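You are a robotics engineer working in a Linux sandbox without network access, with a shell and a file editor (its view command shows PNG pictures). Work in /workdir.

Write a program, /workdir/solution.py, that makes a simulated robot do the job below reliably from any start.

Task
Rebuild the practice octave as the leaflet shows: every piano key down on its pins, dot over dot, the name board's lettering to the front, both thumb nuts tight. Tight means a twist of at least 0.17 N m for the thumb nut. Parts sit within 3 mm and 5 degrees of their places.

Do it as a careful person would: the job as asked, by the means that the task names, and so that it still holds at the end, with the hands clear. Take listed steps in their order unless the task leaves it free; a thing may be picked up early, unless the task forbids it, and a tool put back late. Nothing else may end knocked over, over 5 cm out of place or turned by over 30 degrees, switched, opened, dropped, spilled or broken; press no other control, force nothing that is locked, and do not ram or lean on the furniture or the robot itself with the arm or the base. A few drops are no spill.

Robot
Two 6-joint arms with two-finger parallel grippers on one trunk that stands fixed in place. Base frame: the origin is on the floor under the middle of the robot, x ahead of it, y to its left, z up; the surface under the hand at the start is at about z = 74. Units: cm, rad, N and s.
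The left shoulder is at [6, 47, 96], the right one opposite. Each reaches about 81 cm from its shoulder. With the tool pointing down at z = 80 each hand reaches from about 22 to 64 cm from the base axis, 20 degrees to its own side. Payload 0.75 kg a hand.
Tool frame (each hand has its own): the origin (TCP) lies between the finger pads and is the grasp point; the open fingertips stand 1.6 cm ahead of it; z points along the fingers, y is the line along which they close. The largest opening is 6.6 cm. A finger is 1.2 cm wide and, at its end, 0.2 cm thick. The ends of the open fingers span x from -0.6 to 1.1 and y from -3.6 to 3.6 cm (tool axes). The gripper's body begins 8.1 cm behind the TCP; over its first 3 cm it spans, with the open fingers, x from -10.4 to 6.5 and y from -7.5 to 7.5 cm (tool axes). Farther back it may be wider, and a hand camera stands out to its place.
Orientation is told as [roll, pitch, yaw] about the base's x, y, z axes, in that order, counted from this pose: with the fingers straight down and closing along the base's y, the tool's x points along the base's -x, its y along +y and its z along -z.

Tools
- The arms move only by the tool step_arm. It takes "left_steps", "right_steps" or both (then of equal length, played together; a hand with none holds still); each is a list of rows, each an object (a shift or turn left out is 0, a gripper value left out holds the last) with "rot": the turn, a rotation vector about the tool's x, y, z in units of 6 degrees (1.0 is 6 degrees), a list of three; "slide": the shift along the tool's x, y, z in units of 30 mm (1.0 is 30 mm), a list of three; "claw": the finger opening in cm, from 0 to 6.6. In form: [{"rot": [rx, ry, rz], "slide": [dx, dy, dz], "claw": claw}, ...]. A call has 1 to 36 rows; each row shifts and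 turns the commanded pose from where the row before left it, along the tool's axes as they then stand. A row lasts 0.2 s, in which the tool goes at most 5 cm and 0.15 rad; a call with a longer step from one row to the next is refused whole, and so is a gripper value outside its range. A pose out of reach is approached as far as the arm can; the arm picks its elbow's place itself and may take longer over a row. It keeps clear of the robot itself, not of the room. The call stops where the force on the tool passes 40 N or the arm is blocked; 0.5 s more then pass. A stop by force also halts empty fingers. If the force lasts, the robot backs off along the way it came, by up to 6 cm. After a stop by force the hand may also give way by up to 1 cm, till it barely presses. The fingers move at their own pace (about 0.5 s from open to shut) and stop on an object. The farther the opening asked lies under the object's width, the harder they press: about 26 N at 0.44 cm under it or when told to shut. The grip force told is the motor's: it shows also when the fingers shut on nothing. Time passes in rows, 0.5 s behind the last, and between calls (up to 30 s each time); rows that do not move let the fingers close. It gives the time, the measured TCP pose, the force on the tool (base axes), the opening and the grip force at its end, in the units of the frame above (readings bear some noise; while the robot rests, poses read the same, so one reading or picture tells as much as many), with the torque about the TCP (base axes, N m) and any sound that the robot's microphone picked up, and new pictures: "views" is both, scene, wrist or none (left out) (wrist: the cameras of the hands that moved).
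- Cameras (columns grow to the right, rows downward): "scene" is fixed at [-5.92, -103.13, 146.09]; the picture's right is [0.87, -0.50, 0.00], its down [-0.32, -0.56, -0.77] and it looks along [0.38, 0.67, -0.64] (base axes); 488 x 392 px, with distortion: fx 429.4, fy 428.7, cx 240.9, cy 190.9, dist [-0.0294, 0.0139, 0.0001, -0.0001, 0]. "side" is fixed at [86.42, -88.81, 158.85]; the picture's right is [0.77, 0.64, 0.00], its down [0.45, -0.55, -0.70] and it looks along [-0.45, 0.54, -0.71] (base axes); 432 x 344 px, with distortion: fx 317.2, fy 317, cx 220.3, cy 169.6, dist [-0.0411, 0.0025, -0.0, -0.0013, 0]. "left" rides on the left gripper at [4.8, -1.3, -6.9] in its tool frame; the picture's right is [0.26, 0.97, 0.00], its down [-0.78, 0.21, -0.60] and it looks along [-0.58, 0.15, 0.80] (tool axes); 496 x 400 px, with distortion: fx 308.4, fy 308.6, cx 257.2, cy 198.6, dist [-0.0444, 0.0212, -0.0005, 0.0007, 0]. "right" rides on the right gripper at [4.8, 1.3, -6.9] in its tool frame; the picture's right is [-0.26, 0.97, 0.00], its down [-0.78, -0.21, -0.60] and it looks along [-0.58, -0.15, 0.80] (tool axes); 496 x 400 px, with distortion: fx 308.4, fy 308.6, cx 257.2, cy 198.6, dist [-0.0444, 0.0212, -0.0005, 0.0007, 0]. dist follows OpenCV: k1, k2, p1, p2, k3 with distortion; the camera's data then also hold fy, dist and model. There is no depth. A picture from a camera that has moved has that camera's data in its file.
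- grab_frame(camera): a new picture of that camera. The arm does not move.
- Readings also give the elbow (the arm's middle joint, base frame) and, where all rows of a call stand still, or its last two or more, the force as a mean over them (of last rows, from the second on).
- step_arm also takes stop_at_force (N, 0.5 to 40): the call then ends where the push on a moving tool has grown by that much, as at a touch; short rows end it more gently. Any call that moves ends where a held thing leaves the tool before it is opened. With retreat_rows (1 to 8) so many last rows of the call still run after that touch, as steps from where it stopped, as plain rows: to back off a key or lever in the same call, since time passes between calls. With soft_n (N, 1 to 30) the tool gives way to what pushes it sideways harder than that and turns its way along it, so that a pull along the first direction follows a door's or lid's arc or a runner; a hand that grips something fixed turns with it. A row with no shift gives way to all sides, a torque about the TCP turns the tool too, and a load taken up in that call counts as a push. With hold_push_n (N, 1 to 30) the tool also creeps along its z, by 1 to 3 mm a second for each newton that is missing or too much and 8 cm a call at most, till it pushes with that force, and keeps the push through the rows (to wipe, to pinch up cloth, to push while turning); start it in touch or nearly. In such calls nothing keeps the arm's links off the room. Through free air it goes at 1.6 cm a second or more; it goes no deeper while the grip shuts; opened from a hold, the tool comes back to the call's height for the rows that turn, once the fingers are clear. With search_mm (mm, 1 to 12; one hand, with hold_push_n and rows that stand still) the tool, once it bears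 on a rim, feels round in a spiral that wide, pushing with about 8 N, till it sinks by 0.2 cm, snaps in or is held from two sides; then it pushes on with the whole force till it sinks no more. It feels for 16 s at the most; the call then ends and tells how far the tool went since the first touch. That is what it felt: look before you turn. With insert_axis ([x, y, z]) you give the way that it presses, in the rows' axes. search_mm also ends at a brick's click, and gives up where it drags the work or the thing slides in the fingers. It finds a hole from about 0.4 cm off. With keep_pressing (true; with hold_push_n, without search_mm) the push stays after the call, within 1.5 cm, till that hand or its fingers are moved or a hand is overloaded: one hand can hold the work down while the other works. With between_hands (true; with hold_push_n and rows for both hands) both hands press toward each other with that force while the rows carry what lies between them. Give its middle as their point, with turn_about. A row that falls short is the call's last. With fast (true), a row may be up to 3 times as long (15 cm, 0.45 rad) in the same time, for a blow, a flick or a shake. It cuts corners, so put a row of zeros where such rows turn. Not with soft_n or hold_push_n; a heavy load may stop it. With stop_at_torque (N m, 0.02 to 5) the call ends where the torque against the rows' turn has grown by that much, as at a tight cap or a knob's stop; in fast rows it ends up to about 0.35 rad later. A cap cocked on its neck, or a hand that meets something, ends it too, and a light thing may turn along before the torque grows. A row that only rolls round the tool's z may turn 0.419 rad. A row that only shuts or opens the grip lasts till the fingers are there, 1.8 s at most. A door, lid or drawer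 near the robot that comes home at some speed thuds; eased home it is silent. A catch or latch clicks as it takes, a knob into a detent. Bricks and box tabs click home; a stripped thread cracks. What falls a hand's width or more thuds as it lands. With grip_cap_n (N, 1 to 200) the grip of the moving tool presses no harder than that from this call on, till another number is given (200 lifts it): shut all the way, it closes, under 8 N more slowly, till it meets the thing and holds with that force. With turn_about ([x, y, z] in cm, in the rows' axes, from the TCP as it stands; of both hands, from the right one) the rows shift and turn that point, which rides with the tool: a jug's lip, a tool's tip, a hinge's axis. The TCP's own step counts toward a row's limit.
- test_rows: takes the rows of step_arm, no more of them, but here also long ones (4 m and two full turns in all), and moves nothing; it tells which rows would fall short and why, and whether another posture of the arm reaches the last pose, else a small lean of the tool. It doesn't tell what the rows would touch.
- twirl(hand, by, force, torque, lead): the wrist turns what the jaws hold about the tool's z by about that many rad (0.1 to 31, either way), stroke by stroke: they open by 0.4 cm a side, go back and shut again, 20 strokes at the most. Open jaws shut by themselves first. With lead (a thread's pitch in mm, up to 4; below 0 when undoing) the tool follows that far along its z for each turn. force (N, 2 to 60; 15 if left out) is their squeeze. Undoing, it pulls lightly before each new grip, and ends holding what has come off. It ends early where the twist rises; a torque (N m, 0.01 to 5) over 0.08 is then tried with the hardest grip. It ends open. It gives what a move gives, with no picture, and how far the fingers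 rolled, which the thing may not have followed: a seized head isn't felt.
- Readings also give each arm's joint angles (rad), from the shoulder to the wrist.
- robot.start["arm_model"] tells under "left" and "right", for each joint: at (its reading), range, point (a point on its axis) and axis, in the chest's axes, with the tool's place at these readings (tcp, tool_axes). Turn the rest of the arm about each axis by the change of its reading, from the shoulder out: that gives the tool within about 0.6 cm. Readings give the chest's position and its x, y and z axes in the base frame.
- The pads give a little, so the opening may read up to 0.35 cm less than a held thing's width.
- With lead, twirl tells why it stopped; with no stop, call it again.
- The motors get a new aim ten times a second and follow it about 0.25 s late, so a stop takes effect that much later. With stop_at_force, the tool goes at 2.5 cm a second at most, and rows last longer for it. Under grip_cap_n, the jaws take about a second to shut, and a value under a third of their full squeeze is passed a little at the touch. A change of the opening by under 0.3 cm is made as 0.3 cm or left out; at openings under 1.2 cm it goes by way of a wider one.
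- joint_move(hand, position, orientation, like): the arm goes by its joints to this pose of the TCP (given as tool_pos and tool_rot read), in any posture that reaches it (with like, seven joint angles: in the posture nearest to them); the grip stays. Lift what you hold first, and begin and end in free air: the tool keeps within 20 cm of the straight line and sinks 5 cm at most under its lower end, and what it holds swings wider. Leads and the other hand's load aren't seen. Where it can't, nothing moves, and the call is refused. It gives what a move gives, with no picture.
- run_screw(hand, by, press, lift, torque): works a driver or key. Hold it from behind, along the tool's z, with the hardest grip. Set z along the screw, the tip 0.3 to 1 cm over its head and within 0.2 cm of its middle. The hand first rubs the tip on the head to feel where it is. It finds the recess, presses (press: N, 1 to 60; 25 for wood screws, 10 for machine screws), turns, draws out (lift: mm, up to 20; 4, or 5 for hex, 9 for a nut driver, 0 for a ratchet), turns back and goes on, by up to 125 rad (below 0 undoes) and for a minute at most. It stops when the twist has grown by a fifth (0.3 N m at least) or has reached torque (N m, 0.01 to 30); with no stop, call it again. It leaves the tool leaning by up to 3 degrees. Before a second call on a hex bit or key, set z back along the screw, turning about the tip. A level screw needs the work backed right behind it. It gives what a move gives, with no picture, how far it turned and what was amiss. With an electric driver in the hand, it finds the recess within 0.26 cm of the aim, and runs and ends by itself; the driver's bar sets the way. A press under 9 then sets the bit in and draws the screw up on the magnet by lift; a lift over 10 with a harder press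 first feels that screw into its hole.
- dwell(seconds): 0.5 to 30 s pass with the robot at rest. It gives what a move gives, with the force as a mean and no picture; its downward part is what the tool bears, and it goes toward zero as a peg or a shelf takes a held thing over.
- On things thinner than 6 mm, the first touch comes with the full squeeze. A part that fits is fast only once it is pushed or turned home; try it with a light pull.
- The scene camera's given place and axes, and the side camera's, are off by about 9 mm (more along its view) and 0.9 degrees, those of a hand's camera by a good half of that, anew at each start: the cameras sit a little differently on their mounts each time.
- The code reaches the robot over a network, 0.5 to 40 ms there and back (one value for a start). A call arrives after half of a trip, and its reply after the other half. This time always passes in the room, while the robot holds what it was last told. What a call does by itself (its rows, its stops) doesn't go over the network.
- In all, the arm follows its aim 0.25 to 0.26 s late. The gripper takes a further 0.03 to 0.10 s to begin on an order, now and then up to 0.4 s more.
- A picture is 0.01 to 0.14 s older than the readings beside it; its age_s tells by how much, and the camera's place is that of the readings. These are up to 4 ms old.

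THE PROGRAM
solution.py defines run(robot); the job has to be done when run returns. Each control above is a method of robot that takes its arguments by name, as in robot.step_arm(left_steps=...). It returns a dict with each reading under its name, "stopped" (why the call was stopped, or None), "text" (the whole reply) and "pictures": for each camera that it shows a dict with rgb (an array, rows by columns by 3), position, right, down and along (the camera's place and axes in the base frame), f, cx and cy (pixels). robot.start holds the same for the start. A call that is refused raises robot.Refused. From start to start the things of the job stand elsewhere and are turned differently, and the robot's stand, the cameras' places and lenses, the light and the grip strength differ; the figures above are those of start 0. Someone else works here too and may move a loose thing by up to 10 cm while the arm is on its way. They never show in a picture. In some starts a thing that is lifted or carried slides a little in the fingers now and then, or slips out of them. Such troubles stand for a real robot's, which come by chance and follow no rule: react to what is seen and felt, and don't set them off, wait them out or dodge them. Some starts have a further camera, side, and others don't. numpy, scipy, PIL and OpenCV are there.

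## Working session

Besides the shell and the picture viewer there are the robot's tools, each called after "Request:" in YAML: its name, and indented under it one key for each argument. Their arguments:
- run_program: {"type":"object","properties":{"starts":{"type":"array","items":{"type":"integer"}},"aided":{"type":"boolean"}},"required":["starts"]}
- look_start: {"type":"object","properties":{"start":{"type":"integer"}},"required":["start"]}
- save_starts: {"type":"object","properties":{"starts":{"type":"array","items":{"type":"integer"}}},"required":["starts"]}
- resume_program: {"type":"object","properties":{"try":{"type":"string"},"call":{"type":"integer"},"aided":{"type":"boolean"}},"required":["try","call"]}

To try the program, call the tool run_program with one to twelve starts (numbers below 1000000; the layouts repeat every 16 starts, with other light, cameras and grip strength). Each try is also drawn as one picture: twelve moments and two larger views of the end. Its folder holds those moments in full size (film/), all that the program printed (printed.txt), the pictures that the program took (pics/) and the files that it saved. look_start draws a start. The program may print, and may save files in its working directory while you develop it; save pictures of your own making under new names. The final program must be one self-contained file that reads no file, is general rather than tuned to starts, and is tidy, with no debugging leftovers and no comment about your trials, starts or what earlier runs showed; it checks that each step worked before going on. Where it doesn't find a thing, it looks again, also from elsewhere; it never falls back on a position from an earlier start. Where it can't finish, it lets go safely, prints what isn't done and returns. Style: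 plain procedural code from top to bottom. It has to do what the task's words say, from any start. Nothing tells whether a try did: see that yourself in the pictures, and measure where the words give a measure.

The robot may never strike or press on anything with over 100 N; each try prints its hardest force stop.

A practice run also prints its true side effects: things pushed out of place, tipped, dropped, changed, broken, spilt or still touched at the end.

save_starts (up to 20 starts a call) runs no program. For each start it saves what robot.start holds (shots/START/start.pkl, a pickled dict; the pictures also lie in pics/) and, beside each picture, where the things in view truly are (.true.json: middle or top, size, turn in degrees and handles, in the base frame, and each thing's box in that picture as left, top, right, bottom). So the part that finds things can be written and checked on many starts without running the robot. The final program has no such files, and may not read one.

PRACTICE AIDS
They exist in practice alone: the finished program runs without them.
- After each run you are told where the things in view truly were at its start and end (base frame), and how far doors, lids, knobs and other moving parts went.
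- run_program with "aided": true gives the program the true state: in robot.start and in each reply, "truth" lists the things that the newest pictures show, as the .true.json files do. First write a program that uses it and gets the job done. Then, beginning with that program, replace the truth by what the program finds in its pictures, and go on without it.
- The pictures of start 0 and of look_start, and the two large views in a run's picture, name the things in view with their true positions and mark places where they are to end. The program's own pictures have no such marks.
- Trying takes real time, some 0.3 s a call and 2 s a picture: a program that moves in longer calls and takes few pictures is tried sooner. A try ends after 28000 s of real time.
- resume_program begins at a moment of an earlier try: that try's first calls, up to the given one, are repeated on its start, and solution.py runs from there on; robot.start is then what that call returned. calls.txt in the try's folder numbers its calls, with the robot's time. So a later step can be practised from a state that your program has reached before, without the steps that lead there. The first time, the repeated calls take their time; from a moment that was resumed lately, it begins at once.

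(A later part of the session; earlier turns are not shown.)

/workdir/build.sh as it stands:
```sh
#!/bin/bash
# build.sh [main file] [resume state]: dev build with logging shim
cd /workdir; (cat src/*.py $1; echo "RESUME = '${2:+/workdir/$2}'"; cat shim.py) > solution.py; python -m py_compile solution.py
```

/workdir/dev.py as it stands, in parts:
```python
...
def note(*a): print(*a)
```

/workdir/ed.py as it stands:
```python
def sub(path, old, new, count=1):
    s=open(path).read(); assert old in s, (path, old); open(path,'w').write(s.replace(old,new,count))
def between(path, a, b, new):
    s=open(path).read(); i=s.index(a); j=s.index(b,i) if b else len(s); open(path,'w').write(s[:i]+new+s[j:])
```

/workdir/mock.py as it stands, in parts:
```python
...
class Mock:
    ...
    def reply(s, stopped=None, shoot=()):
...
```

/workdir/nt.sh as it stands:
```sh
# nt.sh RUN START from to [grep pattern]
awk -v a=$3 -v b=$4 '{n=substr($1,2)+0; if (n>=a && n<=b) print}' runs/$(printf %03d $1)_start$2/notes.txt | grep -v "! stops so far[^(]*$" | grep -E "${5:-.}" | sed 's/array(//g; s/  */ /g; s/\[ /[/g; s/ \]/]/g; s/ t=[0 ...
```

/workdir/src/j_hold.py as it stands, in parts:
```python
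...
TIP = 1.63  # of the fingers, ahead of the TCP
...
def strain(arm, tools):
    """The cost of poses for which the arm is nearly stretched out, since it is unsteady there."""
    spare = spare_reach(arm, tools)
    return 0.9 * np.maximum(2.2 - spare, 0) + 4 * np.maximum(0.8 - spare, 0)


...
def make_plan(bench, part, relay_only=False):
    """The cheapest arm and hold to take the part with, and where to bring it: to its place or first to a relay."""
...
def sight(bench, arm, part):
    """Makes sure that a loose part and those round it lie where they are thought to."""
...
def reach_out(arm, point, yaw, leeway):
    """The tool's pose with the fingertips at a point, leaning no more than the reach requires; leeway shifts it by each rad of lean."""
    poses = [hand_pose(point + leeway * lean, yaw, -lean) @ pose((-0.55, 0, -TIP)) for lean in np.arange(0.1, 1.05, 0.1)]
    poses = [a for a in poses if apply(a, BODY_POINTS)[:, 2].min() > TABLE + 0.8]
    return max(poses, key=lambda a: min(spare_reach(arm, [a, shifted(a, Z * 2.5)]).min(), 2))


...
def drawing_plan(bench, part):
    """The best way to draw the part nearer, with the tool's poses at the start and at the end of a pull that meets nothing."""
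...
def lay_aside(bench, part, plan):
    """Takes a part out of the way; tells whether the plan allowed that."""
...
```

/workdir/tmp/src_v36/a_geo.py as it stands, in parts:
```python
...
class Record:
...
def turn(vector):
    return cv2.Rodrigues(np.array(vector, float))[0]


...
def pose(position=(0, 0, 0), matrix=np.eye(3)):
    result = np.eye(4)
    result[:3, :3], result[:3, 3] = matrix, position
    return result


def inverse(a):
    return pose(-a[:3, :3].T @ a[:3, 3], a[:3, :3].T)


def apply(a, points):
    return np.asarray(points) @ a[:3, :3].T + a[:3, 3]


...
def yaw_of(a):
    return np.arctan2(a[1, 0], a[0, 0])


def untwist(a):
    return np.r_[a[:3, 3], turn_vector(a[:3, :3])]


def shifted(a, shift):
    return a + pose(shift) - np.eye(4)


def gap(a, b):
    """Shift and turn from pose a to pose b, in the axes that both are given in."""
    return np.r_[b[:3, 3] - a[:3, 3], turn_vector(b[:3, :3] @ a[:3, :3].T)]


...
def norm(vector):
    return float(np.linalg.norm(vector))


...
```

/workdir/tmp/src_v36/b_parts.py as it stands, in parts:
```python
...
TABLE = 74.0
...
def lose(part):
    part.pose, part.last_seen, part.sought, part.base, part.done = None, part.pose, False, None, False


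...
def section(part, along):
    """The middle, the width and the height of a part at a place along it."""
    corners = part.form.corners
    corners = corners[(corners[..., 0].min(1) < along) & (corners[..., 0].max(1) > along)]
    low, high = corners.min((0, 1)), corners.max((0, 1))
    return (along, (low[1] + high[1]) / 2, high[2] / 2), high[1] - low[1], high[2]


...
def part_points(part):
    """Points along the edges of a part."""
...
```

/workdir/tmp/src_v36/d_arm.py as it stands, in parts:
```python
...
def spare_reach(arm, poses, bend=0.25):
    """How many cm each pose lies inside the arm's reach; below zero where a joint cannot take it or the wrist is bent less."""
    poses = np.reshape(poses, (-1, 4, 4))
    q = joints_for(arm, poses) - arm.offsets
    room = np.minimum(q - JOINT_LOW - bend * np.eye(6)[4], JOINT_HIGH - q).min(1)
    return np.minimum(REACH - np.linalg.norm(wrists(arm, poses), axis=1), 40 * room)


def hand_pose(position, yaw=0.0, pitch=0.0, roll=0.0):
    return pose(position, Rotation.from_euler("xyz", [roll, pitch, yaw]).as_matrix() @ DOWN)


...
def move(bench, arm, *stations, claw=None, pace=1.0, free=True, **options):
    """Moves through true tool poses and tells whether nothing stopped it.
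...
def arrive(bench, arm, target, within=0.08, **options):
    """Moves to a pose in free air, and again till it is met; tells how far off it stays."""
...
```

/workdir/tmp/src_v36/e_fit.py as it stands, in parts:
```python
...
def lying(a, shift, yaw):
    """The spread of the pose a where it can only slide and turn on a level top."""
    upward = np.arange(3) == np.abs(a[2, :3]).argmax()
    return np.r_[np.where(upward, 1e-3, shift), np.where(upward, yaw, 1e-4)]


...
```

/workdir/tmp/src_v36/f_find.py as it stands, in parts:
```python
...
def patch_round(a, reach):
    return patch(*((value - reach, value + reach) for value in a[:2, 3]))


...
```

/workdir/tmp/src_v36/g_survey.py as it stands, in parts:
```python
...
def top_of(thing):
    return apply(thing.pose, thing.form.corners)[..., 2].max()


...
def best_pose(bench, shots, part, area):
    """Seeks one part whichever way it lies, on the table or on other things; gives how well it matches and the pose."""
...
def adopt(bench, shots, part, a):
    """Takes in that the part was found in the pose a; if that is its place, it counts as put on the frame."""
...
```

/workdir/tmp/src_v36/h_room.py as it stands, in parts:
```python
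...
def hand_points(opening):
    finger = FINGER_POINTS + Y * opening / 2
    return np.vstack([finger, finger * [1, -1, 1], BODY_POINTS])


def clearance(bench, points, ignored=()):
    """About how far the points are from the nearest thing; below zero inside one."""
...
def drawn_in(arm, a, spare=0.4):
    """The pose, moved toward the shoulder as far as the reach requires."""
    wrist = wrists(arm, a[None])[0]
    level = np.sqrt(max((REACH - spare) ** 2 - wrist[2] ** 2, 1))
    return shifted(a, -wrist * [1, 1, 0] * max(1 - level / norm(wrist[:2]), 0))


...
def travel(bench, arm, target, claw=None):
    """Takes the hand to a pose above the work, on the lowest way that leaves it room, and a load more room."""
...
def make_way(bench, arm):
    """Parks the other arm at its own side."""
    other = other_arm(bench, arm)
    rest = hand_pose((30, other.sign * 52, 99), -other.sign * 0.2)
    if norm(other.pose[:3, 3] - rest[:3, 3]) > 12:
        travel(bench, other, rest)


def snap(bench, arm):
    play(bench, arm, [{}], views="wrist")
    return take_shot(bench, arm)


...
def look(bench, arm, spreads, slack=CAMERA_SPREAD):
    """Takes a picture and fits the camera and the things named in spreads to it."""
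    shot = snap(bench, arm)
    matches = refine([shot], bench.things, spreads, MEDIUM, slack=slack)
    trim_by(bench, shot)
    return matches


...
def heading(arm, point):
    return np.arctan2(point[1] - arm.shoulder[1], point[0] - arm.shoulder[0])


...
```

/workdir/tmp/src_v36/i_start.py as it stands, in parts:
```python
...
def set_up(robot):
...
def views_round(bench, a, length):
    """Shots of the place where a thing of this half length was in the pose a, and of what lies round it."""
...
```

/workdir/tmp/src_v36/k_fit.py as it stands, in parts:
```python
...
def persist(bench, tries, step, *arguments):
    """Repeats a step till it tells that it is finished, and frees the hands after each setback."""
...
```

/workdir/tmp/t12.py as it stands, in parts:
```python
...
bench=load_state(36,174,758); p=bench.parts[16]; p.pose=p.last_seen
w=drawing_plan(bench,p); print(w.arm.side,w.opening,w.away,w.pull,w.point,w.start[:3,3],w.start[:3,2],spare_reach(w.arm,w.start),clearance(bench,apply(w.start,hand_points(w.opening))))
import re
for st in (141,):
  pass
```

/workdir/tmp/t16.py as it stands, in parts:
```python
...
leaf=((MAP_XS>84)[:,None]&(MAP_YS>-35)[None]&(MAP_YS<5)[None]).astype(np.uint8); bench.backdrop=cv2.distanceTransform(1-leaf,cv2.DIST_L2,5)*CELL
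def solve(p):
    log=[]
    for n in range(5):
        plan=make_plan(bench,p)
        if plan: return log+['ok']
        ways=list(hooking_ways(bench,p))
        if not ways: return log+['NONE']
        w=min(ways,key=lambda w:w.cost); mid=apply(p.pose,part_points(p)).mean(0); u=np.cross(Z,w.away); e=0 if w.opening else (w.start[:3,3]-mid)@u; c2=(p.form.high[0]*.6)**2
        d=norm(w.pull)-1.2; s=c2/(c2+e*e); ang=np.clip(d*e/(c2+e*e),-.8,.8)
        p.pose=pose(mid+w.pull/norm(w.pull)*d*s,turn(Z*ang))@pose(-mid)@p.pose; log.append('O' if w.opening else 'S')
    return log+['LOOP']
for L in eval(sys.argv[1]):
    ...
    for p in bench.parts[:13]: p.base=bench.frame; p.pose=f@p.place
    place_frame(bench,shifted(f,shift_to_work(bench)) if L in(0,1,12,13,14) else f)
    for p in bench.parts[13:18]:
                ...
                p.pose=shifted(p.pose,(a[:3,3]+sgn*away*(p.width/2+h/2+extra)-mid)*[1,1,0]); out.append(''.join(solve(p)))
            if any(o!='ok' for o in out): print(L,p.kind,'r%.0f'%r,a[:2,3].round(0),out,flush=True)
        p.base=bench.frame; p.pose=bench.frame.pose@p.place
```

```bash
cd /workdir; W=200 ./nt.sh 37 174 758 2000 "==|SETBACK|sought|draw|press|meeting|set down|frame|dragged|tight|threaded"
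```

```text
[769] sought name board True 0.43 [68.43 9.87 74.532 1.242 -1.268 -1.17]
[769] draw near name board left 0 [-9.377 5.751 0.] [65.972 10.224 77.201] [2.255]
[774] pressing [0.232 -0.074 -0.32 -0.013 -0.011 0.002] [-10.4, 5.8, 2.0]
[775] drawn [0.056 0.084 -1.374 -0.001 0.002 0.001] [9.8, -6.8, -1.3]
[786] sought name board True 0.44 [68.031 9.908 74.69 -1.245 -1.26 1.184]
[786] draw near name board left 0 [-9.366 5.769 0.] [65.72 10.218 77.201] [2.682]
[791] pressing [0.38 -0.026 -0.251 -0.013 -0.015 0.005] [-1.5, 0.8, 1.8]
[792] drawn [-0.012 0.108 -1.412 0.001 -0.002 -0.001] [-2.1, 0.7, -1.0]
[803] sought name board True 0.42 [63.246 10.804 74.346 -1.184 1.172 -1.236]
[803] draw near name board left 0 [-9.367 5.767 0.] [64.445 11.02 77.256] [3.048]
[809] pressing [0.281 -0.187 -0.205 -0.012 -0.01 0.003] [-3.6, 2.4, 1.6]
[810] drawn [-0.101 0.112 -1.541 0.001 -0.004 -0.002] [5.8, -4.1, -0.7]
[821] sought name board True 0.34 [61.986 11.453 74.516 1.237 1.193 1.167]
[853] sought name board False 0.47 [61.863 11.365 74.607 1.234 1.178 1.216]
[863] sought name board True 0.33 [62.039 11.555 74.388 1.197 1.159 1.17]
[863] draw near name board left 0 [-9.35 5.794 0.] [63.386 11.443 77.294] [2.499]
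[868] pressing [0.215 -0.012 -0.414 -0.005 -0.017 -0.] [4.3, -2.3, 3.4]
[869] drawn [-0.253 0.137 -1.442 0.001 0.002 -0.] [-0.4, 0.0, -0.9]
[880] sought name board True 0.35 [61.486 11.76 74.409 -1.174 1.217 -1.26]
[912] sought name board False 0.39 [61.644 11.653 74.102 -1.173 1.222 -1.222]
[922] sought name board True 0.42 [61.409 11.712 74.562 -1.173 1.218 -1.245]
[922] draw near name board left 0 [-9.359 5.781 0.] [62.871 11.874 77.294] [3.163]
[927] pressing [0.374 -0.246 -0.375 -0.01 -0.014 -0.002] [4.8, -4.4, 0.8]
[928] drawn [0.376 -0.246 -0.527 -0.012 -0.015 0.002] [-1.5, 0.4, 3.2]
[939] sought name board True 0.28 [52.308 17.579 74.435 1.268 1.221 1.135]
[971] sought name board False 0.41 [52.183 17.351 74.565 -1.249 1.303 -1.194]
[981] sought name board True 0.28 [52.306 17.592 74.436 1.271 1.226 1.134]
[981] == name board left 0.0 0 0 False
[989] meeting left 0.26 0 -5.86 -0.1
[1010] set down [0.072 -0.06 -0.113 -0.002 -0.001 -0.003] 0.3
[1022] sought name board True 0.55 [38.95 0.028 73.923 -0.008 -0.001 -0.006]
[1022] == name board right 0.0 0 0 False
[1044] threaded [-0.06 0.127 0.033 -0.003 0.006 -0.002] [0.1, 0.1, -0.7]
[1049] == rail right 0.0 0 0 False
[1068] threaded [-0.016 0.203 -0.045 0.002 -0.001 0.001] [-2.0, -0.8, -2.3]
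[1073] == thumb nut right 1.64 -0.1 0 True
[1086] set down [-0.003 0.015 0.05 0.002 -0.002 -0.003] -1.0
[1088] == thumb nut right 0.0 0 0 False
[1107] threaded [-0.068 0.039 0.556 0.001 0.001 0.002] [-3.6, -3.1, -1.0]
[1169] tight 0.22 2.29
[1170] tight 0.28 2.29
[1171] tight 0.36 2.29
[1172] tight 0.34 2.29
[1173] tight 0.41 2.29
[1177] == thumb nut right 0.0 0 0 False
[1195] threaded [-0.049 -0.018 0.562 0.003 -0.003 -0.004] [3.5, 2.1, 3.1]
[1254] tight 0.21 2.22
[1255] tight 0.28 2.22
[1256] tight 0.31 2.22
[1257] tight 0.37 2.22
[1258] tight 0.41 2.22
[1271] frame shift [1.365 0.544 0.] right 0
[1281] dragged [0.69 0.043 0.] [1.037 0.716 -0.04 -0.014 0.027 0.017] [-7.3, -1.4, 4.2]
[1290] frame sought [np.float64(0.49452155419808036), np.float64(0.4945104998009276)] [-0.251 -0.497 -0. 0. -0. 0.023]
```

View /workdir/runs/037_start174/film.png

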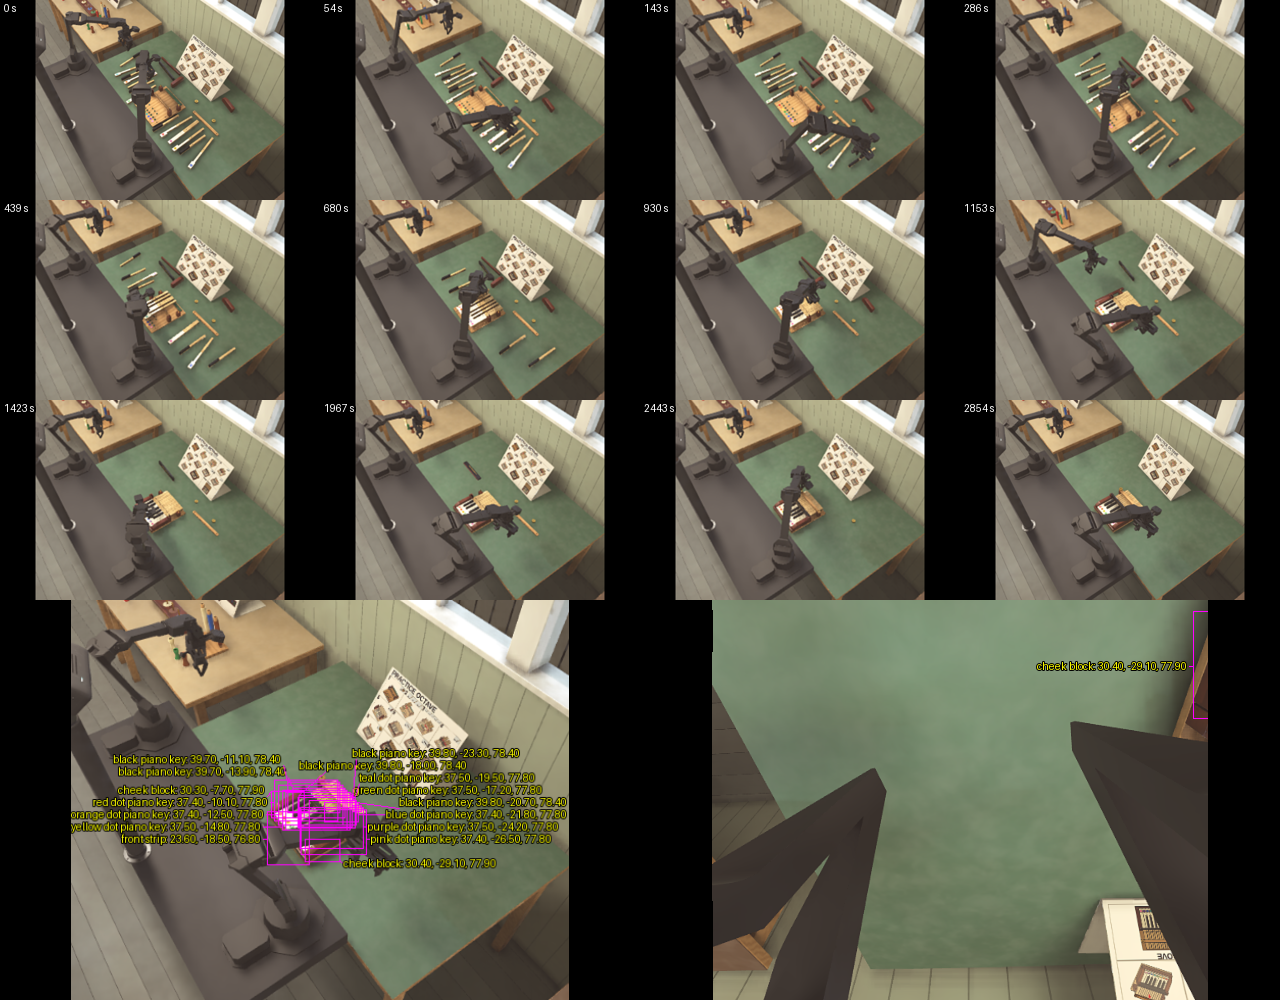

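```bash
cd /workdir; cat > tmp/main_press.py <<'EOF'


def run(robot):
    bench = set_up(robot)
    part = bench.parts[16]
    for press, pace in ((3, 0.2), (2.2, 0.2), (4, 0.2), (3, 0.08)):
        part.sought = False
        if part.pose is None:
            part.pose = part.last_seen
        plan = drawing_plan(bench, part)
        arm = plan.arm
        note("draw near", press, pace, plan.opening, plan.pull, part.pose[:3, 3])
        try:
            travel(bench, arm, drawn_in(arm, shifted(plan.start, Z * 5 - plan.away * 3)), claw=6.6)
            arrive(bench, arm, shifted(plan.start, Z * 2.5), 0.3, claw=plan.opening)
            arrive(bench, arm, plan.start, 0.2, pace=0.3)
            for name, a in (("pressing", plan.start), ("drawn", shifted(plan.start, plan.pull * 0.3)), ("drawn", plan.end), ("back", plan.start)):
                move(bench, arm, shifted(a, -Z * press), pace=pace, free=False)
                note(name, gap(a, arm.pose), bench.reply[arm.side + "_contact_force"])
                snap(bench, arm)
                if gap(a, arm.pose)[2] < -1:
                    break
            move(bench, arm, a, drawn_in(arm, shifted(a, Z * 4), 1.5), pace=0.4)
            lose(part)
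            shots = views_round(bench, part.last_seen, 11)
            score, a = best_pose(bench, shots, part, patch_round(part.last_seen, 18))
            adopt(bench, shots, part, a)
            note("sought", score, untwist(part.pose))
        except Setback as s:
            note("SETBACK", s)
EOF
./build.sh tmp/main_press.py runs/036_start174/state_758.pkl
```

```text
(no output)
```

Request:
resume_program:
  try: "036_start174"
  call: 758

```text
start 174: the program ran to its end; ended at 1678 s after 78 calls; force stops 0; side effects: none; picture: runs/038_start174/film.png
truly, at the start (base frame, cm): red dot piano key middle [38.5, -35.9, 74.9], turned -91.0 degrees; orange dot piano key middle [42.2, 17.5, 74.9], turned -90.0 degrees; yellow dot piano key middle [39.1, -47.6, 74.9], turned -86.0 degrees; green dot piano key middle [34.3, 1.1, 74.9], turned -88.0 degrees; teal dot piano key middle [40.2, 27.3, 74.9], turned -97.0 degrees; blue dot piano key middle [39.7, -59.6, 74.9], turned -74.0 degrees; purple dot piano key middle [42.0, 12.0, 74.9], turned 91.0 degrees; pink dot piano key middle [39.9, -41.7, 74.9], turned -85.0 degrees; black piano key middle [39.8, 21.7, 75.5], turned -92.0 degrees; black piano key middle [38.3, 7.5, 75.5], turned -93.0 degrees; black piano key middle [34.3, -29.3, 75.5], turned -90.0 degrees; black piano key middle [38.7, -52.2, 75.5], turned -88.0 degrees; black piano key middle [46.1, 37.3, 75.5], turned 99.0 degrees; cheek block middle [62.4, -4.8, 76.2], turned 98.0 degrees; cheek block middle [78.6, -42.4, 76.2], turned 169.0 degrees; front strip middle [68.6, 12.4, 75.1], turned -89.0 degrees
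truly, at the end (base frame, cm): red dot piano key middle [36.7, -10.4, 77.8], turned -91.0 degrees; orange dot piano key middle [36.7, -12.8, 77.8], turned -91.0 degrees; yellow dot piano key middle [36.7, -15.1, 77.8], turned -91.0 degrees; green dot piano key middle [36.7, -17.5, 77.8], turned -91.0 degrees; teal dot piano key middle [36.7, -19.8, 77.8], turned -91.0 degrees; blue dot piano key middle [36.5, -22.1, 77.8], turned -91.0 degrees; purple dot piano key middle [36.5, -24.5, 77.8], turned -91.0 degrees; pink dot piano key middle [36.4, -26.8, 77.8], turned -91.0 degrees; black piano key middle [39.0, -14.2, 78.4], turned -91.0 degrees; black piano key middle [39.0, -18.3, 78.4], turned -91.0 degrees; black piano key middle [38.9, -21.0, 78.4], turned -91.0 degrees; black piano key middle [38.9, -23.7, 78.4], turned -91.0 degrees; black piano key middle [39.0, -11.4, 78.4], turned -91.0 degrees; cheek block middle [29.7, -7.8, 77.9], turned -91.0 degrees; cheek block middle [29.4, -29.3, 77.9], turned -91.0 degrees; front strip middle [22.7, -18.5, 76.8], turned -91.0 degrees
```

```bash
cd /workdir; W=200 ./nt.sh 38 174 758 2000
```

```text
[758] draw near 3 0.2 0 [-9.369 5.764 0.] [64.751 9.796 74.5]
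[762] pressing [0.915 -0.651 -0.214 -0.027 -0.044 -0.003] [-0.4, -0.7, 9.2]
[764] drawn [0.94 -0.492 -0.177 -0.032 -0.045 0.007] [-8.3, 4.5, 7.9]
[766] drawn [1.098 -0.635 -0.403 -0.035 -0.053 0.002] [15.9, -11.0, 12.4]
[768] back [0.973 -0.47 -0.242 -0.022 -0.046 0.002] [5.7, -2.7, 9.6]
[780] sought 0.37 [65.871 9.02 74.5 1.193 1.234 1.234]
[780] draw near 2.2 0.2 0 [-9.366 5.769 0.] [65.871 9.02 74.5]
[784] pressing [0.571 -0.279 -0.126 -0.015 -0.027 0.004] [-11.7, 7.9, 6.3]
[786] drawn [0.33 -0.371 -1.128 -0.01 -0.018 -0.002] [4.4, -4.5, 0.5]
[798] sought 0.34 [65.896 8.959 74.5 1.193 1.233 1.233]
[798] draw near 4 0.2 0 [-9.363 5.774 0.] [65.896 8.959 74.5]
[802] ! left hand out of reach, approached as far as the arm can: row 6 (row 6: joint 2 at its end (1 is at the shoulder); short by 0.7 cm and 0.0 rad)
[802] pressing [1.005 -0.471 -0.199 -0.031 -0.056 0.001] [-4.8, 2.8, 15.4]
[804] drawn [0.607 -0.675 -1.167 -0.023 -0.042 0.] [-14.5, 9.8, 17.5]
[816] sought 0.35 [65.87 9.012 74.5 1.197 1.228 1.228]
[816] draw near 3 0.08 0 [-9.364 5.772 0.] [65.87 9.012 74.5]
[822] pressing [0.808 -0.52 -0.193 -0.025 -0.046 -0.005] [2.9, -2.4, 8.0]
[824] drawn [0.503 -0.546 -1.148 -0.017 -0.034 0.004] [3.5, -1.6, 6.6]
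[836] sought 0.37 [65.754 8.989 74.5 1.2 1.223 1.223]
[836] cpu 97.48
```

```bash
cd /workdir; cat > tmp/main_press.py <<'EOF'


def run(robot):
    bench = set_up(robot)
    part = bench.parts[16]
    part.pose = part.last_seen
    arm = bench.arms[1]
    for lean, opening, press in ((0.5, 0, 2.5), (0.6, 0, 2.5), (0.7, 0, 2.5), (0.8, 0, 2.5), (0.9, 0, 2.5), (0.8, 1.5, 2.5), (0.7, 0, 2.5), (0.6, 0, 2.5), (0.5, 0, 2.5)):
        try:
            def poses():
                point = apply(part.pose, section(part, 0.0)[0]) + Z * 1.1 + 5 * part.pose[:3, 0] * np.sign(part.pose[1, 0])
                away = turn(Z * heading(arm, point)) @ X
                return hand_pose(point, heading(arm, point), -lean) @ pose((-0.55, 0, -TIP)), away
            start, away = poses()
            travel(bench, arm, drawn_in(arm, shifted(start, Z * 5 - away * 3)), claw=6.6)
            look(bench, arm, {part: lying(part.pose, 0.6, 0.06)})
            start, away = poses()
            note("try", lean, opening, press, untwist(part.pose), spare_reach(arm, start))
            arrive(bench, arm, shifted(start, Z * 2.5), 0.3, claw=opening)
            arrive(bench, arm, start, 0.2, pace=0.3)
            for name, a in (("pressing", start), ("drawn", shifted(start, -away * 3)), ("back", start)):
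                move(bench, arm, shifted(a, -Z * press), pace=0.2, free=False)
                note(name, gap(a, arm.pose), bench.reply[arm.side + "_contact_force"])
                if gap(a, arm.pose)[2] < -0.8:
                    break
            move(bench, arm, a, drawn_in(arm, shifted(a, Z * 4), 1.5), pace=0.4)
        except Setback as s:
            note("SETBACK", s)
EOF
./build.sh tmp/main_press.py runs/036_start174/state_758.pkl
```

```text
(no output)
```

Request:
resume_program:
  try: "036_start174"
  call: 758

```text
start 174: the program ran to its end; ended at 1558 s after 64 calls; force stops 0; side effects: none; picture: runs/039_start174/film.png
truly, at the start (base frame, cm): red dot piano key middle [38.5, -35.9, 74.9], turned -91.0 degrees; orange dot piano key middle [42.2, 17.5, 74.9], turned -90.0 degrees; yellow dot piano key middle [39.1, -47.6, 74.9], turned -86.0 degrees; green dot piano key middle [34.3, 1.1, 74.9], turned -88.0 degrees; teal dot piano key middle [40.2, 27.3, 74.9], turned -97.0 degrees; blue dot piano key middle [39.7, -59.6, 74.9], turned -74.0 degrees; purple dot piano key middle [42.0, 12.0, 74.9], turned 91.0 degrees; pink dot piano key middle [39.9, -41.7, 74.9], turned -85.0 degrees; black piano key middle [39.8, 21.7, 75.5], turned -92.0 degrees; black piano key middle [38.3, 7.5, 75.5], turned -93.0 degrees; black piano key middle [34.3, -29.3, 75.5], turned -90.0 degrees; black piano key middle [38.7, -52.2, 75.5], turned -88.0 degrees; black piano key middle [46.1, 37.3, 75.5], turned 99.0 degrees; cheek block middle [62.4, -4.8, 76.2], turned 98.0 degrees; cheek block middle [78.6, -42.4, 76.2], turned 169.0 degrees; front strip middle [68.6, 12.4, 75.1], turned -89.0 degrees
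truly, at the end (base frame, cm): red dot piano key middle [36.7, -10.4, 77.8], turned -91.0 degrees; orange dot piano key middle [36.7, -12.8, 77.8], turned -91.0 degrees; yellow dot piano key middle [36.7, -15.1, 77.8], turned -91.0 degrees; green dot piano key middle [36.7, -17.5, 77.8], turned -91.0 degrees; teal dot piano key middle [36.7, -19.8, 77.8], turned -91.0 degrees; blue dot piano key middle [36.5, -22.1, 77.8], turned -91.0 degrees; purple dot piano key middle [36.5, -24.5, 77.8], turned -91.0 degrees; pink dot piano key middle [36.4, -26.8, 77.8], turned -91.0 degrees; black piano key middle [39.0, -14.2, 78.4], turned -91.0 degrees; black piano key middle [39.0, -18.3, 78.4], turned -91.0 degrees; black piano key middle [38.9, -21.0, 78.4], turned -91.0 degrees; black piano key middle [38.9, -23.7, 78.4], turned -91.0 degrees; black piano key middle [39.0, -11.4, 78.4], turned -91.0 degrees; cheek block middle [29.7, -7.8, 77.9], turned -91.0 degrees; cheek block middle [29.4, -29.3, 77.9], turned -91.0 degrees; front strip middle [22.7, -18.5, 76.8], turned -91.0 degrees
```

```bash
cd /workdir; W=200 ./nt.sh 39 174 758 2000
```

```text
[760] try 0.5 0 2.5 [64.782 9.82 74.5 1.202 1.22 1.22] [1.626]
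[763] pressing [0.742 -0.412 -0.46 -0.019 -0.038 -0.003] [2.4, -0.6, 8.2]
[764] drawn [0.716 -0.438 -0.421 -0.021 -0.037 -0.002] [-1.2, 1.0, 7.8]
[765] back [0.471 -0.334 -0.464 -0.018 -0.036 0.003] [13.7, -8.3, 7.9]
[768] try 0.6 0 2.5 [65.131 9.662 74.5 1.17 1.268 1.268] [3.666]
[773] pressing [0.744 -0.368 -0.412 -0.021 -0.032 0.001] [0.5, -1.5, 5.6]
[774] drawn [0.891 -0.488 -0.392 -0.023 -0.035 -0.003] [4.4, -3.3, 5.8]
[775] back [0.803 -0.357 -0.394 -0.017 -0.035 -0.002] [-2.4, 0.9, 6.3]
[778] try 0.7 0 2.5 [65.831 9.51 74.5 1.142 1.309 1.309] [4.819]
[781] pressing [0.774 -0.434 -0.394 -0.016 -0.034 -0.003] [10.3, -6.8, 6.8]
[782] drawn [0.958 -0.457 -0.388 -0.017 -0.04 -0.001] [8.0, -4.1, 5.1]
[783] back [0.787 -0.483 -0.383 -0.017 -0.035 -0.005] [-6.4, 3.8, 8.7]
[786] try 0.8 0 2.5 [66.375 9.447 74.5 1.116 1.345 1.345] [-2.263]
[789] pressing [0.77 -0.589 -0.337 -0.027 -0.038 -0.003] [-2.5, 1.1, 7.4]
[790] drawn [0.657 -0.506 -0.47 -0.02 -0.036 -0.002] [-3.4, 1.4, 7.1]
[791] back [0.262 -0.321 -1.304 -0.011 -0.017 -0.002] [-1.7, 0.5, 7.0]
[792] SETBACK there is no free way for the hand
[794] try 0.8 1.5 2.5 [66.649 9.199 74.5 1.095 1.372 1.372] [-1.998]
[797] pressing [0.476 -0.402 -1.281 -0.012 -0.024 -0.002] [7.9, -3.4, 2.2]
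[800] try 0.7 0 2.5 [67.086 8.903 74.5 1.107 1.356 1.356] [3.888]
[803] pressing [0.505 -0.212 -1.28 -0.006 -0.016 -0.002] [-10.5, 6.8, 1.8]
[806] try 0.6 0 2.5 [67.323 8.852 74.5 1.117 1.343 1.343] [0.903]
[809] pressing [0.477 -0.343 -1.214 -0.012 -0.018 -0.006] [-4.5, 3.0, 5.0]
[812] try 0.5 0 2.5 [67.613 8.829 74.5 1.126 1.33 1.33] [-7.881]
[813] ! left hand out of reach, approached as far as the arm can: row 2 (row 2: joint 2 at its end (1 is at the shoulder); short by 0.5 cm and 0.0 rad)
[814] ! left hand out of reach, approached as far as the arm can: row 1 (row 1: joint 2 at its end (1 is at the shoulder); short by 1.1 cm and 0.017 rad)
[815] ! left hand out of reach, approached as far as the arm can: row 1 (row 1: joint 2 at its end (1 is at the shoulder); short by 0.7 cm and 0.017 rad)
[816] ! left hand out of reach, approached as far as the arm can: row 1 (row 1: joint 2 at its end (1 is at the shoulder); short by 0.8 cm and 0.017 rad)
[817] ! left hand out of reach, approached as far as the arm can: row 1 (row 1: joint 2 at its end (1 is at the shoulder); short by 1.8 cm and 0.017 rad)
[818] ! left hand out of reach, approached as far as the arm can: row 1 (row 1: joint 2 at its end (1 is at the shoulder); short by 1.0 cm and 0.017 rad)
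[819] ! left hand out of reach, approached as far as the arm can: row 1 (row 1: joint 2 at its end (1 is at the shoulder); short by 1.0 cm and 0.017 rad)
[820] ! left hand out of reach, approached as far as the arm can: row 1 (row 1: joint 2 at its end (1 is at the shoulder); short by 1.2 cm and 0.017 rad)
[821] ! left hand out of reach, approached as far as the arm can: row 1 (row 1: joint 2 at its end (1 is at the shoulder); short by 1.7 cm and 0.017 rad)
[821] pressing [-1.368 0.85 -1.265 0.009 0.013 0.007] [1.9, -0.9, 7.5]
[822] cpu 1.58
```

```bash
cd /workdir; cat > tmp/e70.py <<'EOF'
from ed import *
f='src/j_hold.py'
between(f,'def reach_out(','def lay_aside(','''def reach_out(way, point):
    """The tool's pose with the fingertips at a point, leaning no more than the reach requires or the pads need for a grip on a top."""
    poses = [hand_pose(point + way.leeway * lean, way.yaw, -lean) @ pose((-0.55, 0, -TIP))
             for lean in np.arange(0.1, 0.75 if way.press else 0.85, 0.1)]
    return max(poses, key=lambda a: min(spare_reach(way.arm, [a, shifted(a, Z * 2.5)]).min(), 2))


def drawing_ways(part, arm):
    """Where the fingertips can draw a part from: open behind its middle, or shut behind it or pressed on its top, anywhere along it.

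    leeway is the room that the fingers need behind the part for each rad that they lean over it.
    """
    length, across = part.form.high[0], turn(Z * yaw_of(part.pose)) @ Y
    across *= np.sign(across @ (part.pose[:3, 3] - arm.shoulder))
    for along in np.unique(np.linspace(-1, 1, 9) * max(length - 1.5, 0)):
        centre, *sizes = section(part, along)
        middle, (breadth, height) = apply(part.pose, centre), np.abs(np.array([across, Z]) @ part.pose[:3, 1:3]) @ sizes
        yaw, cost = heading(arm, middle), 0.3 * abs(along)
        yield Record(arm=arm, point=middle + Z * (height / 2 + 0.6), yaw=yaw, away=turn(Z * yaw) @ X, leeway=0 * X,
                     opening=0, press=2.7, cost=cost + 10)
        hook = dict(arm=arm, point=np.r_[middle[:2], TABLE + 0.5] + across * (breadth / 2 + 0.9), away=across,
                    leeway=across * (height + 0.6), press=0)
        if part.kind != "nut":
            yield Record(**hook, yaw=yaw, opening=0, cost=cost + 4)
        if part.kind != "nut" and not along:
            yield Record(**hook, yaw=np.arctan2(across[1], across[0]), opening=min(length, 6.6), cost=0)


def drawing_plan(bench, part):
    """The best way to draw the part nearer, with the tool's poses at the start and at the end of a pull that meets nothing."""
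    plans = []
    for way in (way for arm in bench.arms for way in drawing_ways(part, arm)):
        way.start = reach_out(way, way.point)
        hand = apply(way.start, hand_points(way.opening))
        if spare_reach(way.arm, way.start)[0] < -0.3 or clearance(bench, hand, [part]) < 0.2:
            continue
        moving, most = np.vstack([apply(part.pose, part_points(part)), hand]), 11 if way.opening or way.press else 7
        pulls = [line * next((length for length in range(1, most) if clearance(bench, moving + line * (length + 1.8), [part]) < 0.6), most)
                 for line in (turn(Z * angle) @ -way.away for angle in (0, 0.2, -0.2, 0.4, -0.4))]
        way.pull = min(pulls, key=lambda pull: pull @ way.away)
        way.end = reach_out(way, way.point + way.pull - way.away * 0.8)
        way.cost += strain(way.arm, way.start)[0] + 0.3 * way.pull @ turn(Z * heading(way.arm, way.point)) @ X
        plans += [way] * bool(norm(way.pull) > 1.5)
    return min(plans, key=lambda way: way.cost, default=None)


def draw_near(bench, part):
    """Draws a low part that lies too far off nearer with the fingertips; tells whether that could be done."""
    far = min(norm((part.pose[:3, 3] - arm.shoulder)[:2]) for arm in bench.arms) > 57
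    plan = drawing_plan(bench, part) if far and top_of(part) < TABLE + 2.6 else None
    if plan is None:
        return False
    arm, back = plan.arm, shifted(plan.end, plan.away * 0.7 * (not plan.press))
    note("draw near", part.name, arm.side, plan.opening, plan.press, plan.pull, plan.start[:3, 3], spare_reach(arm, plan.start))
    make_way(bench, arm)
    travel(bench, arm, drawn_in(arm, shifted(plan.start, Z * 5 - plan.away * 3)), claw=6.6)
    sight(bench, arm, part)
    arrive(bench, arm, shifted(plan.start, Z * 2.5), 0.3, claw=plan.opening)
    arrive(bench, arm, plan.start, 0.2, pace=0.3)
    move(bench, arm, shifted(plan.start, -Z * plan.press), shifted(plan.end, -Z * plan.press), pace=0.2, free=False)
    note("drawn", gap(plan.end, arm.pose), bench.reply[arm.side + "_contact_force"])
    move(bench, arm, drawn_in(arm, back, 0.1), drawn_in(arm, shifted(back, Z * 4), 1.5), pace=0.4)
    part.pose = shifted(part.pose, plan.pull)
    lose(part)
    return True


''')
EOF
python - < tmp/e70.py; python - <<'EOF'
s=open('/workdir/tmp/t16.py').read()
a=s.index("        ways=list(hooking_ways"); b=s.index("    return log+['LOOP']")
s=s[:a]+'''        w=drawing_plan(bench,p)
        if not w: return log+['NONE']
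        mid=apply(p.pose,part_points(p)).mean(0); c2=(p.form.high[0]*.6)**2; own=apply(inverse(p.pose),w.point); n=int((norm(w.pull)-(0 if w.press else 1.2))/.25)
        for _ in range(n):
            mid=apply(p.pose,part_points(p)).mean(0); r=(apply(p.pose,own)-mid)*[1,1,0]*(not w.opening); v=w.pull/norm(w.pull)*.25; ang=np.cross(r,v)[2]/(c2+r@r)
            p.pose=pose(mid+v-np.cross(Z*ang,r),turn(Z*ang))@pose(-mid)@p.pose
        log.append('P' if w.press else 'O' if w.opening else 'S')
'''+s[b:]
s=s.replace("if L in(0,1,12,13,14) else f","if L in(0,1,11,12,13,14) else f").replace("        plan=make_plan(bench,p)\n","        try: plan=make_plan(bench,p)\n        except Setback: return ['place']\n")
open('/workdir/t16.py','w').write(s)
EOF
(OMP_NUM_THREADS=1 python t16.py "range(0,16,2)" > tmp/o0.txt 2>&1 & OMP_NUM_THREADS=1 python t16.py "range(1,16,2)" > tmp/o1.txt 2>&1; wait); sort -n tmp/o[01].txt
```

```text
0 strip r69 [58. -2.] ['Pok', 'Sok', 'ok', 'ok']
1 cheek r74 [67.  6.] ['NONE', 'NONE', 'NONE', 'NONE']
2 strip r65 [68. 26.] ['Ook', 'Ook', 'Ook', 'ok']
3 cheek r67 [61. -8.] ['ok', 'Pok', 'ok', 'ok']
3 name r63 [59. 14.] ['Ook', 'Ook', 'ok', 'ok']
4 cheek r74 [63. -0.] ['ok', 'ok', 'ok', 'NONE']
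4 name r68 [70. 23.] ['Pok', 'POok', 'Ook', 'Ook']
5 cheek r70 [63. -6.] ['NONE', 'NONE', 'ok', 'ok']
5 name r68 [64. 11.] ['Pok', 'POok', 'Ook', 'Ook']
6 cheek r67 [ 62. -10.] ['Pok', 'Pok', 'ok', 'ok']
6 name r65 [63. 15.] ['Sok', 'Sok', 'ok', 'ok']
7 cheek r64 [ 67. -30.] ['ok', 'Pok', 'ok', 'ok']
7 name r62 [61. 17.] ['Ook', 'Ook', 'ok', 'ok']
8 cheek r70 [63. -6.] ['NONE', 'Pok', 'ok', 'ok']
9 name r65 [64. 17.] ['Sok', 'Sok', 'ok', 'ok']
10 cheek r67 [60. -8.] ['PPok', 'PPok', 'ok', 'ok']
10 cheek r74 [69.  9.] ['ok', 'ok', 'NONE', 'NONE']
10 name r63 [59. 13.] ['ok', 'Ook', 'ok', 'ok']
12 cheek r68 [55. -1.] ['ok', 'ok', 'NONE', 'NONE']
13 cheek r72 [70. 14.] ['PNONE', 'NONE', 'NONE', 'ok']
13 cheek r73 [67. -8.] ['Pok', 'Pok', 'ok', 'ok']
13 name r63 [64. 23.] ['Ook', 'Ook', 'ok', 'ok']
14 cheek r73 [ 78. -42.] ['NONE', 'NONE', 'Pok', 'Sok']
14 name r67 [62. 10.] ['Sok', 'Sok', 'Ook', 'ok']
14 strip r71 [68. 13.] ['SSPNONE', 'SSPok', 'NONE', 'NONE']
15 name r64 [61. 14.] ['Ook', 'Ook', 'ok', 'ok']
15 strip r62 [56. 11.] ['place', 'place', 'place', 'place']
```

```bash
cd /workdir; python - <<'EOF'
s=open('/workdir/t16.py').read()
s=s.replace("def solve(p):\n","def solve(p):\n    keep=[(q,q.pose) for q in bench.parts if q is not p and not q.base]\n    for q,a in keep: q.pose=None\n    r=solve0(p)\n    for q,a in keep: q.pose=a\n    return r\ndef solve0(p):\n")
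s=s.replace("if any(o!='ok' for o in out): print(L,p.kind,'r%.0f'%r,a[:2,3].round(0),out,flush=True)","if any(not o.endswith('ok') for o in out): print(L,p.kind,'r%.0f'%r,a[:2,3].round(0),'rel %.1f'%abs((yaw_of(a)-heading(arm,a[:3,3])+np.pi/2)%np.pi-np.pi/2),out,flush=True)")
open('/workdir/t16.py','w').write(s)
EOF
(OMP_NUM_THREADS=1 python t16.py "[4,8,10,12,14]" > tmp/o0.txt 2>&1 & OMP_NUM_THREADS=1 python t16.py "[1,5,13]" > tmp/o1.txt 2>&1; wait); sort -n tmp/o[01].txt
```

```text
1 cheek r74 [67.  6.] rel 1.3 ['NONE', 'NONE', 'Pok', 'Pok']
4 cheek r74 [63. -0.] rel 1.5 ['ok', 'ok', 'ok', 'NONE']
5 cheek r70 [63. -6.] rel 1.5 ['NONE', 'NONE', 'ok', 'ok']
8 cheek r70 [63. -6.] rel 1.0 ['NONE', 'Pok', 'ok', 'ok']
12 cheek r68 [55. -1.] rel 0.9 ['ok', 'ok', 'NONE', 'NONE']
13 cheek r72 [70. 14.] rel 0.9 ['Pok', 'NONE', 'ok', 'ok']
14 cheek r73 [ 78. -42.] rel 1.3 ['NONE', 'NONE', 'Pok', 'Sok']
```

```bash
cd /workdir; mv t16.py tmp/t16.py; cat > tmp/main_one.py <<'EOF'


def run(robot):
    bench = set_up(robot)
    print(persist(bench, 12, advance, bench.parts[16]))
EOF
./build.sh tmp/main_one.py runs/036_start174/state_758.pkl
```

```text
(no output)
```

Request:
resume_program:
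  try: "036_start174"
  call: 758

```text
start 174: the program ran to its end; ended at 1840 s after 157 calls; force stops 0; side effects: none; picture: runs/040_start174/film.png
truly, at the start (base frame, cm): red dot piano key middle [38.5, -35.9, 74.9], turned -91.0 degrees; orange dot piano key middle [42.2, 17.5, 74.9], turned -90.0 degrees; yellow dot piano key middle [39.1, -47.6, 74.9], turned -86.0 degrees; green dot piano key middle [34.3, 1.1, 74.9], turned -88.0 degrees; teal dot piano key middle [40.2, 27.3, 74.9], turned -97.0 degrees; blue dot piano key middle [39.7, -59.6, 74.9], turned -74.0 degrees; purple dot piano key middle [42.0, 12.0, 74.9], turned 91.0 degrees; pink dot piano key middle [39.9, -41.7, 74.9], turned -85.0 degrees; black piano key middle [39.8, 21.7, 75.5], turned -92.0 degrees; black piano key middle [38.3, 7.5, 75.5], turned -93.0 degrees; black piano key middle [34.3, -29.3, 75.5], turned -90.0 degrees; black piano key middle [38.7, -52.2, 75.5], turned -88.0 degrees; black piano key middle [46.1, 37.3, 75.5], turned 99.0 degrees; cheek block middle [62.4, -4.8, 76.2], turned 98.0 degrees; cheek block middle [78.6, -42.4, 76.2], turned 169.0 degrees; front strip middle [68.6, 12.4, 75.1], turned -89.0 degrees
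truly, at the end (base frame, cm): red dot piano key middle [36.7, -10.4, 77.8], turned -91.0 degrees; orange dot piano key middle [36.7, -12.8, 77.8], turned -91.0 degrees; yellow dot piano key middle [36.7, -15.1, 77.8], turned -91.0 degrees; green dot piano key middle [36.7, -17.5, 77.8], turned -91.0 degrees; teal dot piano key middle [36.7, -19.8, 77.8], turned -91.0 degrees; blue dot piano key middle [36.5, -22.1, 77.8], turned -91.0 degrees; purple dot piano key middle [36.5, -24.5, 77.8], turned -91.0 degrees; pink dot piano key middle [36.4, -26.8, 77.8], turned -91.0 degrees; black piano key middle [39.0, -14.2, 78.4], turned -91.0 degrees; black piano key middle [39.0, -18.3, 78.4], turned -91.0 degrees; black piano key middle [38.9, -21.0, 78.4], turned -91.0 degrees; black piano key middle [38.9, -23.7, 78.4], turned -91.0 degrees; black piano key middle [39.0, -11.4, 78.4], turned -91.0 degrees; cheek block middle [29.7, -7.8, 77.9], turned -91.0 degrees; cheek block middle [29.4, -29.3, 77.9], turned -91.0 degrees; front strip middle [22.8, -18.5, 76.8], turned -91.0 degrees
True
```

```bash
cd /workdir; W=200 ./nt.sh 40 174 758 2000 "==|SETBACK|sought|draw|press|meeting|set down|frame|threaded|checked|!"; grep -n "SURE\b.*=" src/*.py; sed -n '/^def best_pose/,/^def locate/p' src/g_survey.py
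```

```text
[769] sought name board True 0.41 [68.477 9.88 74.484 1.234 -1.277 -1.169]
[769] draw near name board left 0 0 [-7. -0.071 0.] [69.662 15.111 76.03] [1.259]
[774] drawn [0.008 -0.066 0.074 -0.002 -0.006 -0.002] [-4.6, 1.5, -0.4]
[785] sought name board True 0.3 [63.037 9.951 74.552 1.445 -0.977 -0.879]
[817] sought name board False 0.41 [59.646 8.626 74.736 1.03 1.538 1.48]
[827] sought name board True 0.29 [59.828 8.647 74.577 -1.429 0.95 -0.903]
[827] == name board left 1.2 -0.6 0 False
[835] meeting left 0.26 0 -4.3 0
[856] set down [0.054 0.004 0.288 0.006 -0.003 -0.004] -0.3
[868] sought name board True 0.54 [39.175 -0.126 73.915 -0.007 -0.002 -0.014]
[868] == name board right 0.0 0 0 False
[894] threaded [0.275 0.108 1.148 -0.018 -0. 0.016] [-4.7, -2.6, 8.1]
[910] threaded [0.02 0.101 0.035 0.002 -0.001 -0.004] [-2.3, -0.5, -1.6]
[915] checked 0.54 0.44 177.0 [0.031 0.04 -0.106 0.003 0.023 0.006] [-0.136 -0.075] 0 right [-0.04 0.091 0.056 0.003 0.002 0.001]
src/g_survey.py:218:SURE, LIKELY = 0.38, 0.25
def best_pose(bench, shots, part, area):
    """Seeks one part whichever way it lies, on the table or on other things; gives how well it matches and the pose."""
    tried, free, inner = [(0.0, part.last_seen)], uncovered(bench.worktop, footprints(bench.things)), inland(bench)
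    searches = [(ON_TABLE, free & inner), (ON_TABLE, free & ~inner), (ON_THINGS, bench.worktop & (MAP_XS > SHELF_EDGE)[:, None])]
    if part.last_seen is not None and over_shelf(part.last_seen):
        searches.insert(0, (ON_SHELF, patch((0, SHELF_EDGE), WORKTOP[1])))
    for tilts, cells in searches:
        patterns = [stencil(part.form, shifted(tilted(part, side, pitch), Z * level)) for side in sides_of(part) for pitch, level in tilts]
        results = search(shots, patterns, area & cells, ALL_YAWS, 3, bench.things, 0.55 * (tilts is ON_TABLE))
        hits = sorted(sum(results, []), key=lambda hit: -hit[0])
        seeds, lines = [], []
        for score, a in hits:
            line = apply(a, [(along * part.form.high[0], 0, part.form.high[2] / 2) for along in (1, -1)])
            if len(lines) < 7 and all(min(np.abs(line - other).max(), np.abs(line[::-1] - other).max()) > 1.3 for other in lines):
                lines.append(line)
                seeds += variants(part, a)
        if part.last_seen is not None:
            seeds += [part.last_seen, *near_place(bench, part)] * (tilts is ON_TABLE)
        if part.kind == "nut" and tilts is ON_THINGS:
            seeds += [a @ tilted(part, side, 0) for a in round_patches(bench, shots, area) for side in (0, 1, 2)]
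        rough = sorted((judge(bench, shots, part, a, WIDE[2:5]) for a in seeds), key=lambda item: -item[0])
        better = [judge(bench, shots, part, a @ pose(X * along), WIDE[3:]) for score, a in rough[:3]
                  for along in (0, 1.2, -1.2)[:1 if part.kind == "nut" else 3]]
        tried += [item for item in better if fits_name(bench, shots, part, item[1])]
        best = max(tried, key=lambda item: item[0])
        if best[0] > SURE and tilts is not ON_SHELF:
            again = [judge(bench, shots, part, a, WIDE[2:]) for a in variants(part, best[1])[1:]]
            return max([best, *again], key=lambda item: item[0])
    return best


def near_place(bench, part):
    """Poses in which the part would be in its place or hang over it."""
    return [bench.frame.pose @ part.place @ pose(Z * (height + abs(pitch) * part.form.high[0]), turn(Y * pitch))
            for height in (0, 1.5) for pitch in (0, 0.06, -0.06, 0.12, -0.12)]


def fits_name(bench, shots, part, a):
    """Whether nothing tells against this being the part: a white key must not show another's dot."""
    probe = Record(**{**vars(part), "pose": a})
    return part.kind not in ("white", "wide") or dot_name(shots, [probe, *near(bench, probe, 10)], probe) in (part.name, None)


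def lay(bench, shots, part, a):
    """Takes the pose a as the part's; one that leans on nothing or is nearly level is made to rest on the table or the shelf."""
    part.pose, middle, tried = a, section(part, 0.0)[0], []
    alone = clearance(bench, apply(a, part_points(part)), [part, bench.platform]) > 0.9
    alone, sides = alone and all(other.pose is not None for other in bench.parts), sides_up(part, 0.3)
    if part.kind == "nut":
        a, sides, alone = nut_lie(a)[0], sides_of(part), alone or apply(a, part_points(part))[:, 2].min() < TABLE + 0.55
    for side in sides:
        rest = resting(part, side)
        rest = flat_pose(0, 0, SHELF if over_shelf(a) else TABLE, yaw_of(a @ inverse(rest))) @ rest
        rest = shifted(rest, apply(a - rest, middle) * [1, 1, 0])
        if alone or apply(a - rest, part_points(part))[:, 2].max() < 0.55:
            tried.append((try_place(bench, shots, part, rest), part.pose))
    part.pose, part.askew = max(tried, key=lambda item: item[0], default=(0, a))[1], not tried


def adopt(bench, shots, part, a):
    """Takes in that the part was found in the pose a; if that is its place, it counts as put on the frame."""
    lay(bench, shots, part, a)
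    if part.kind in BARS:
        orient(bench, shots, part)
    if part.pose is None or part.pose[2, 2] < 0.95:
        return
    corners = apply(inverse(bench.frame.pose @ part.place) @ part.pose, part.form.corners)
    if (corners > part.form.low - 0.45).all() and (corners < part.form.high + 0.45 + Z * 0.5 * (part.kind == "nut")).all():
        part.base = bench.frame
```

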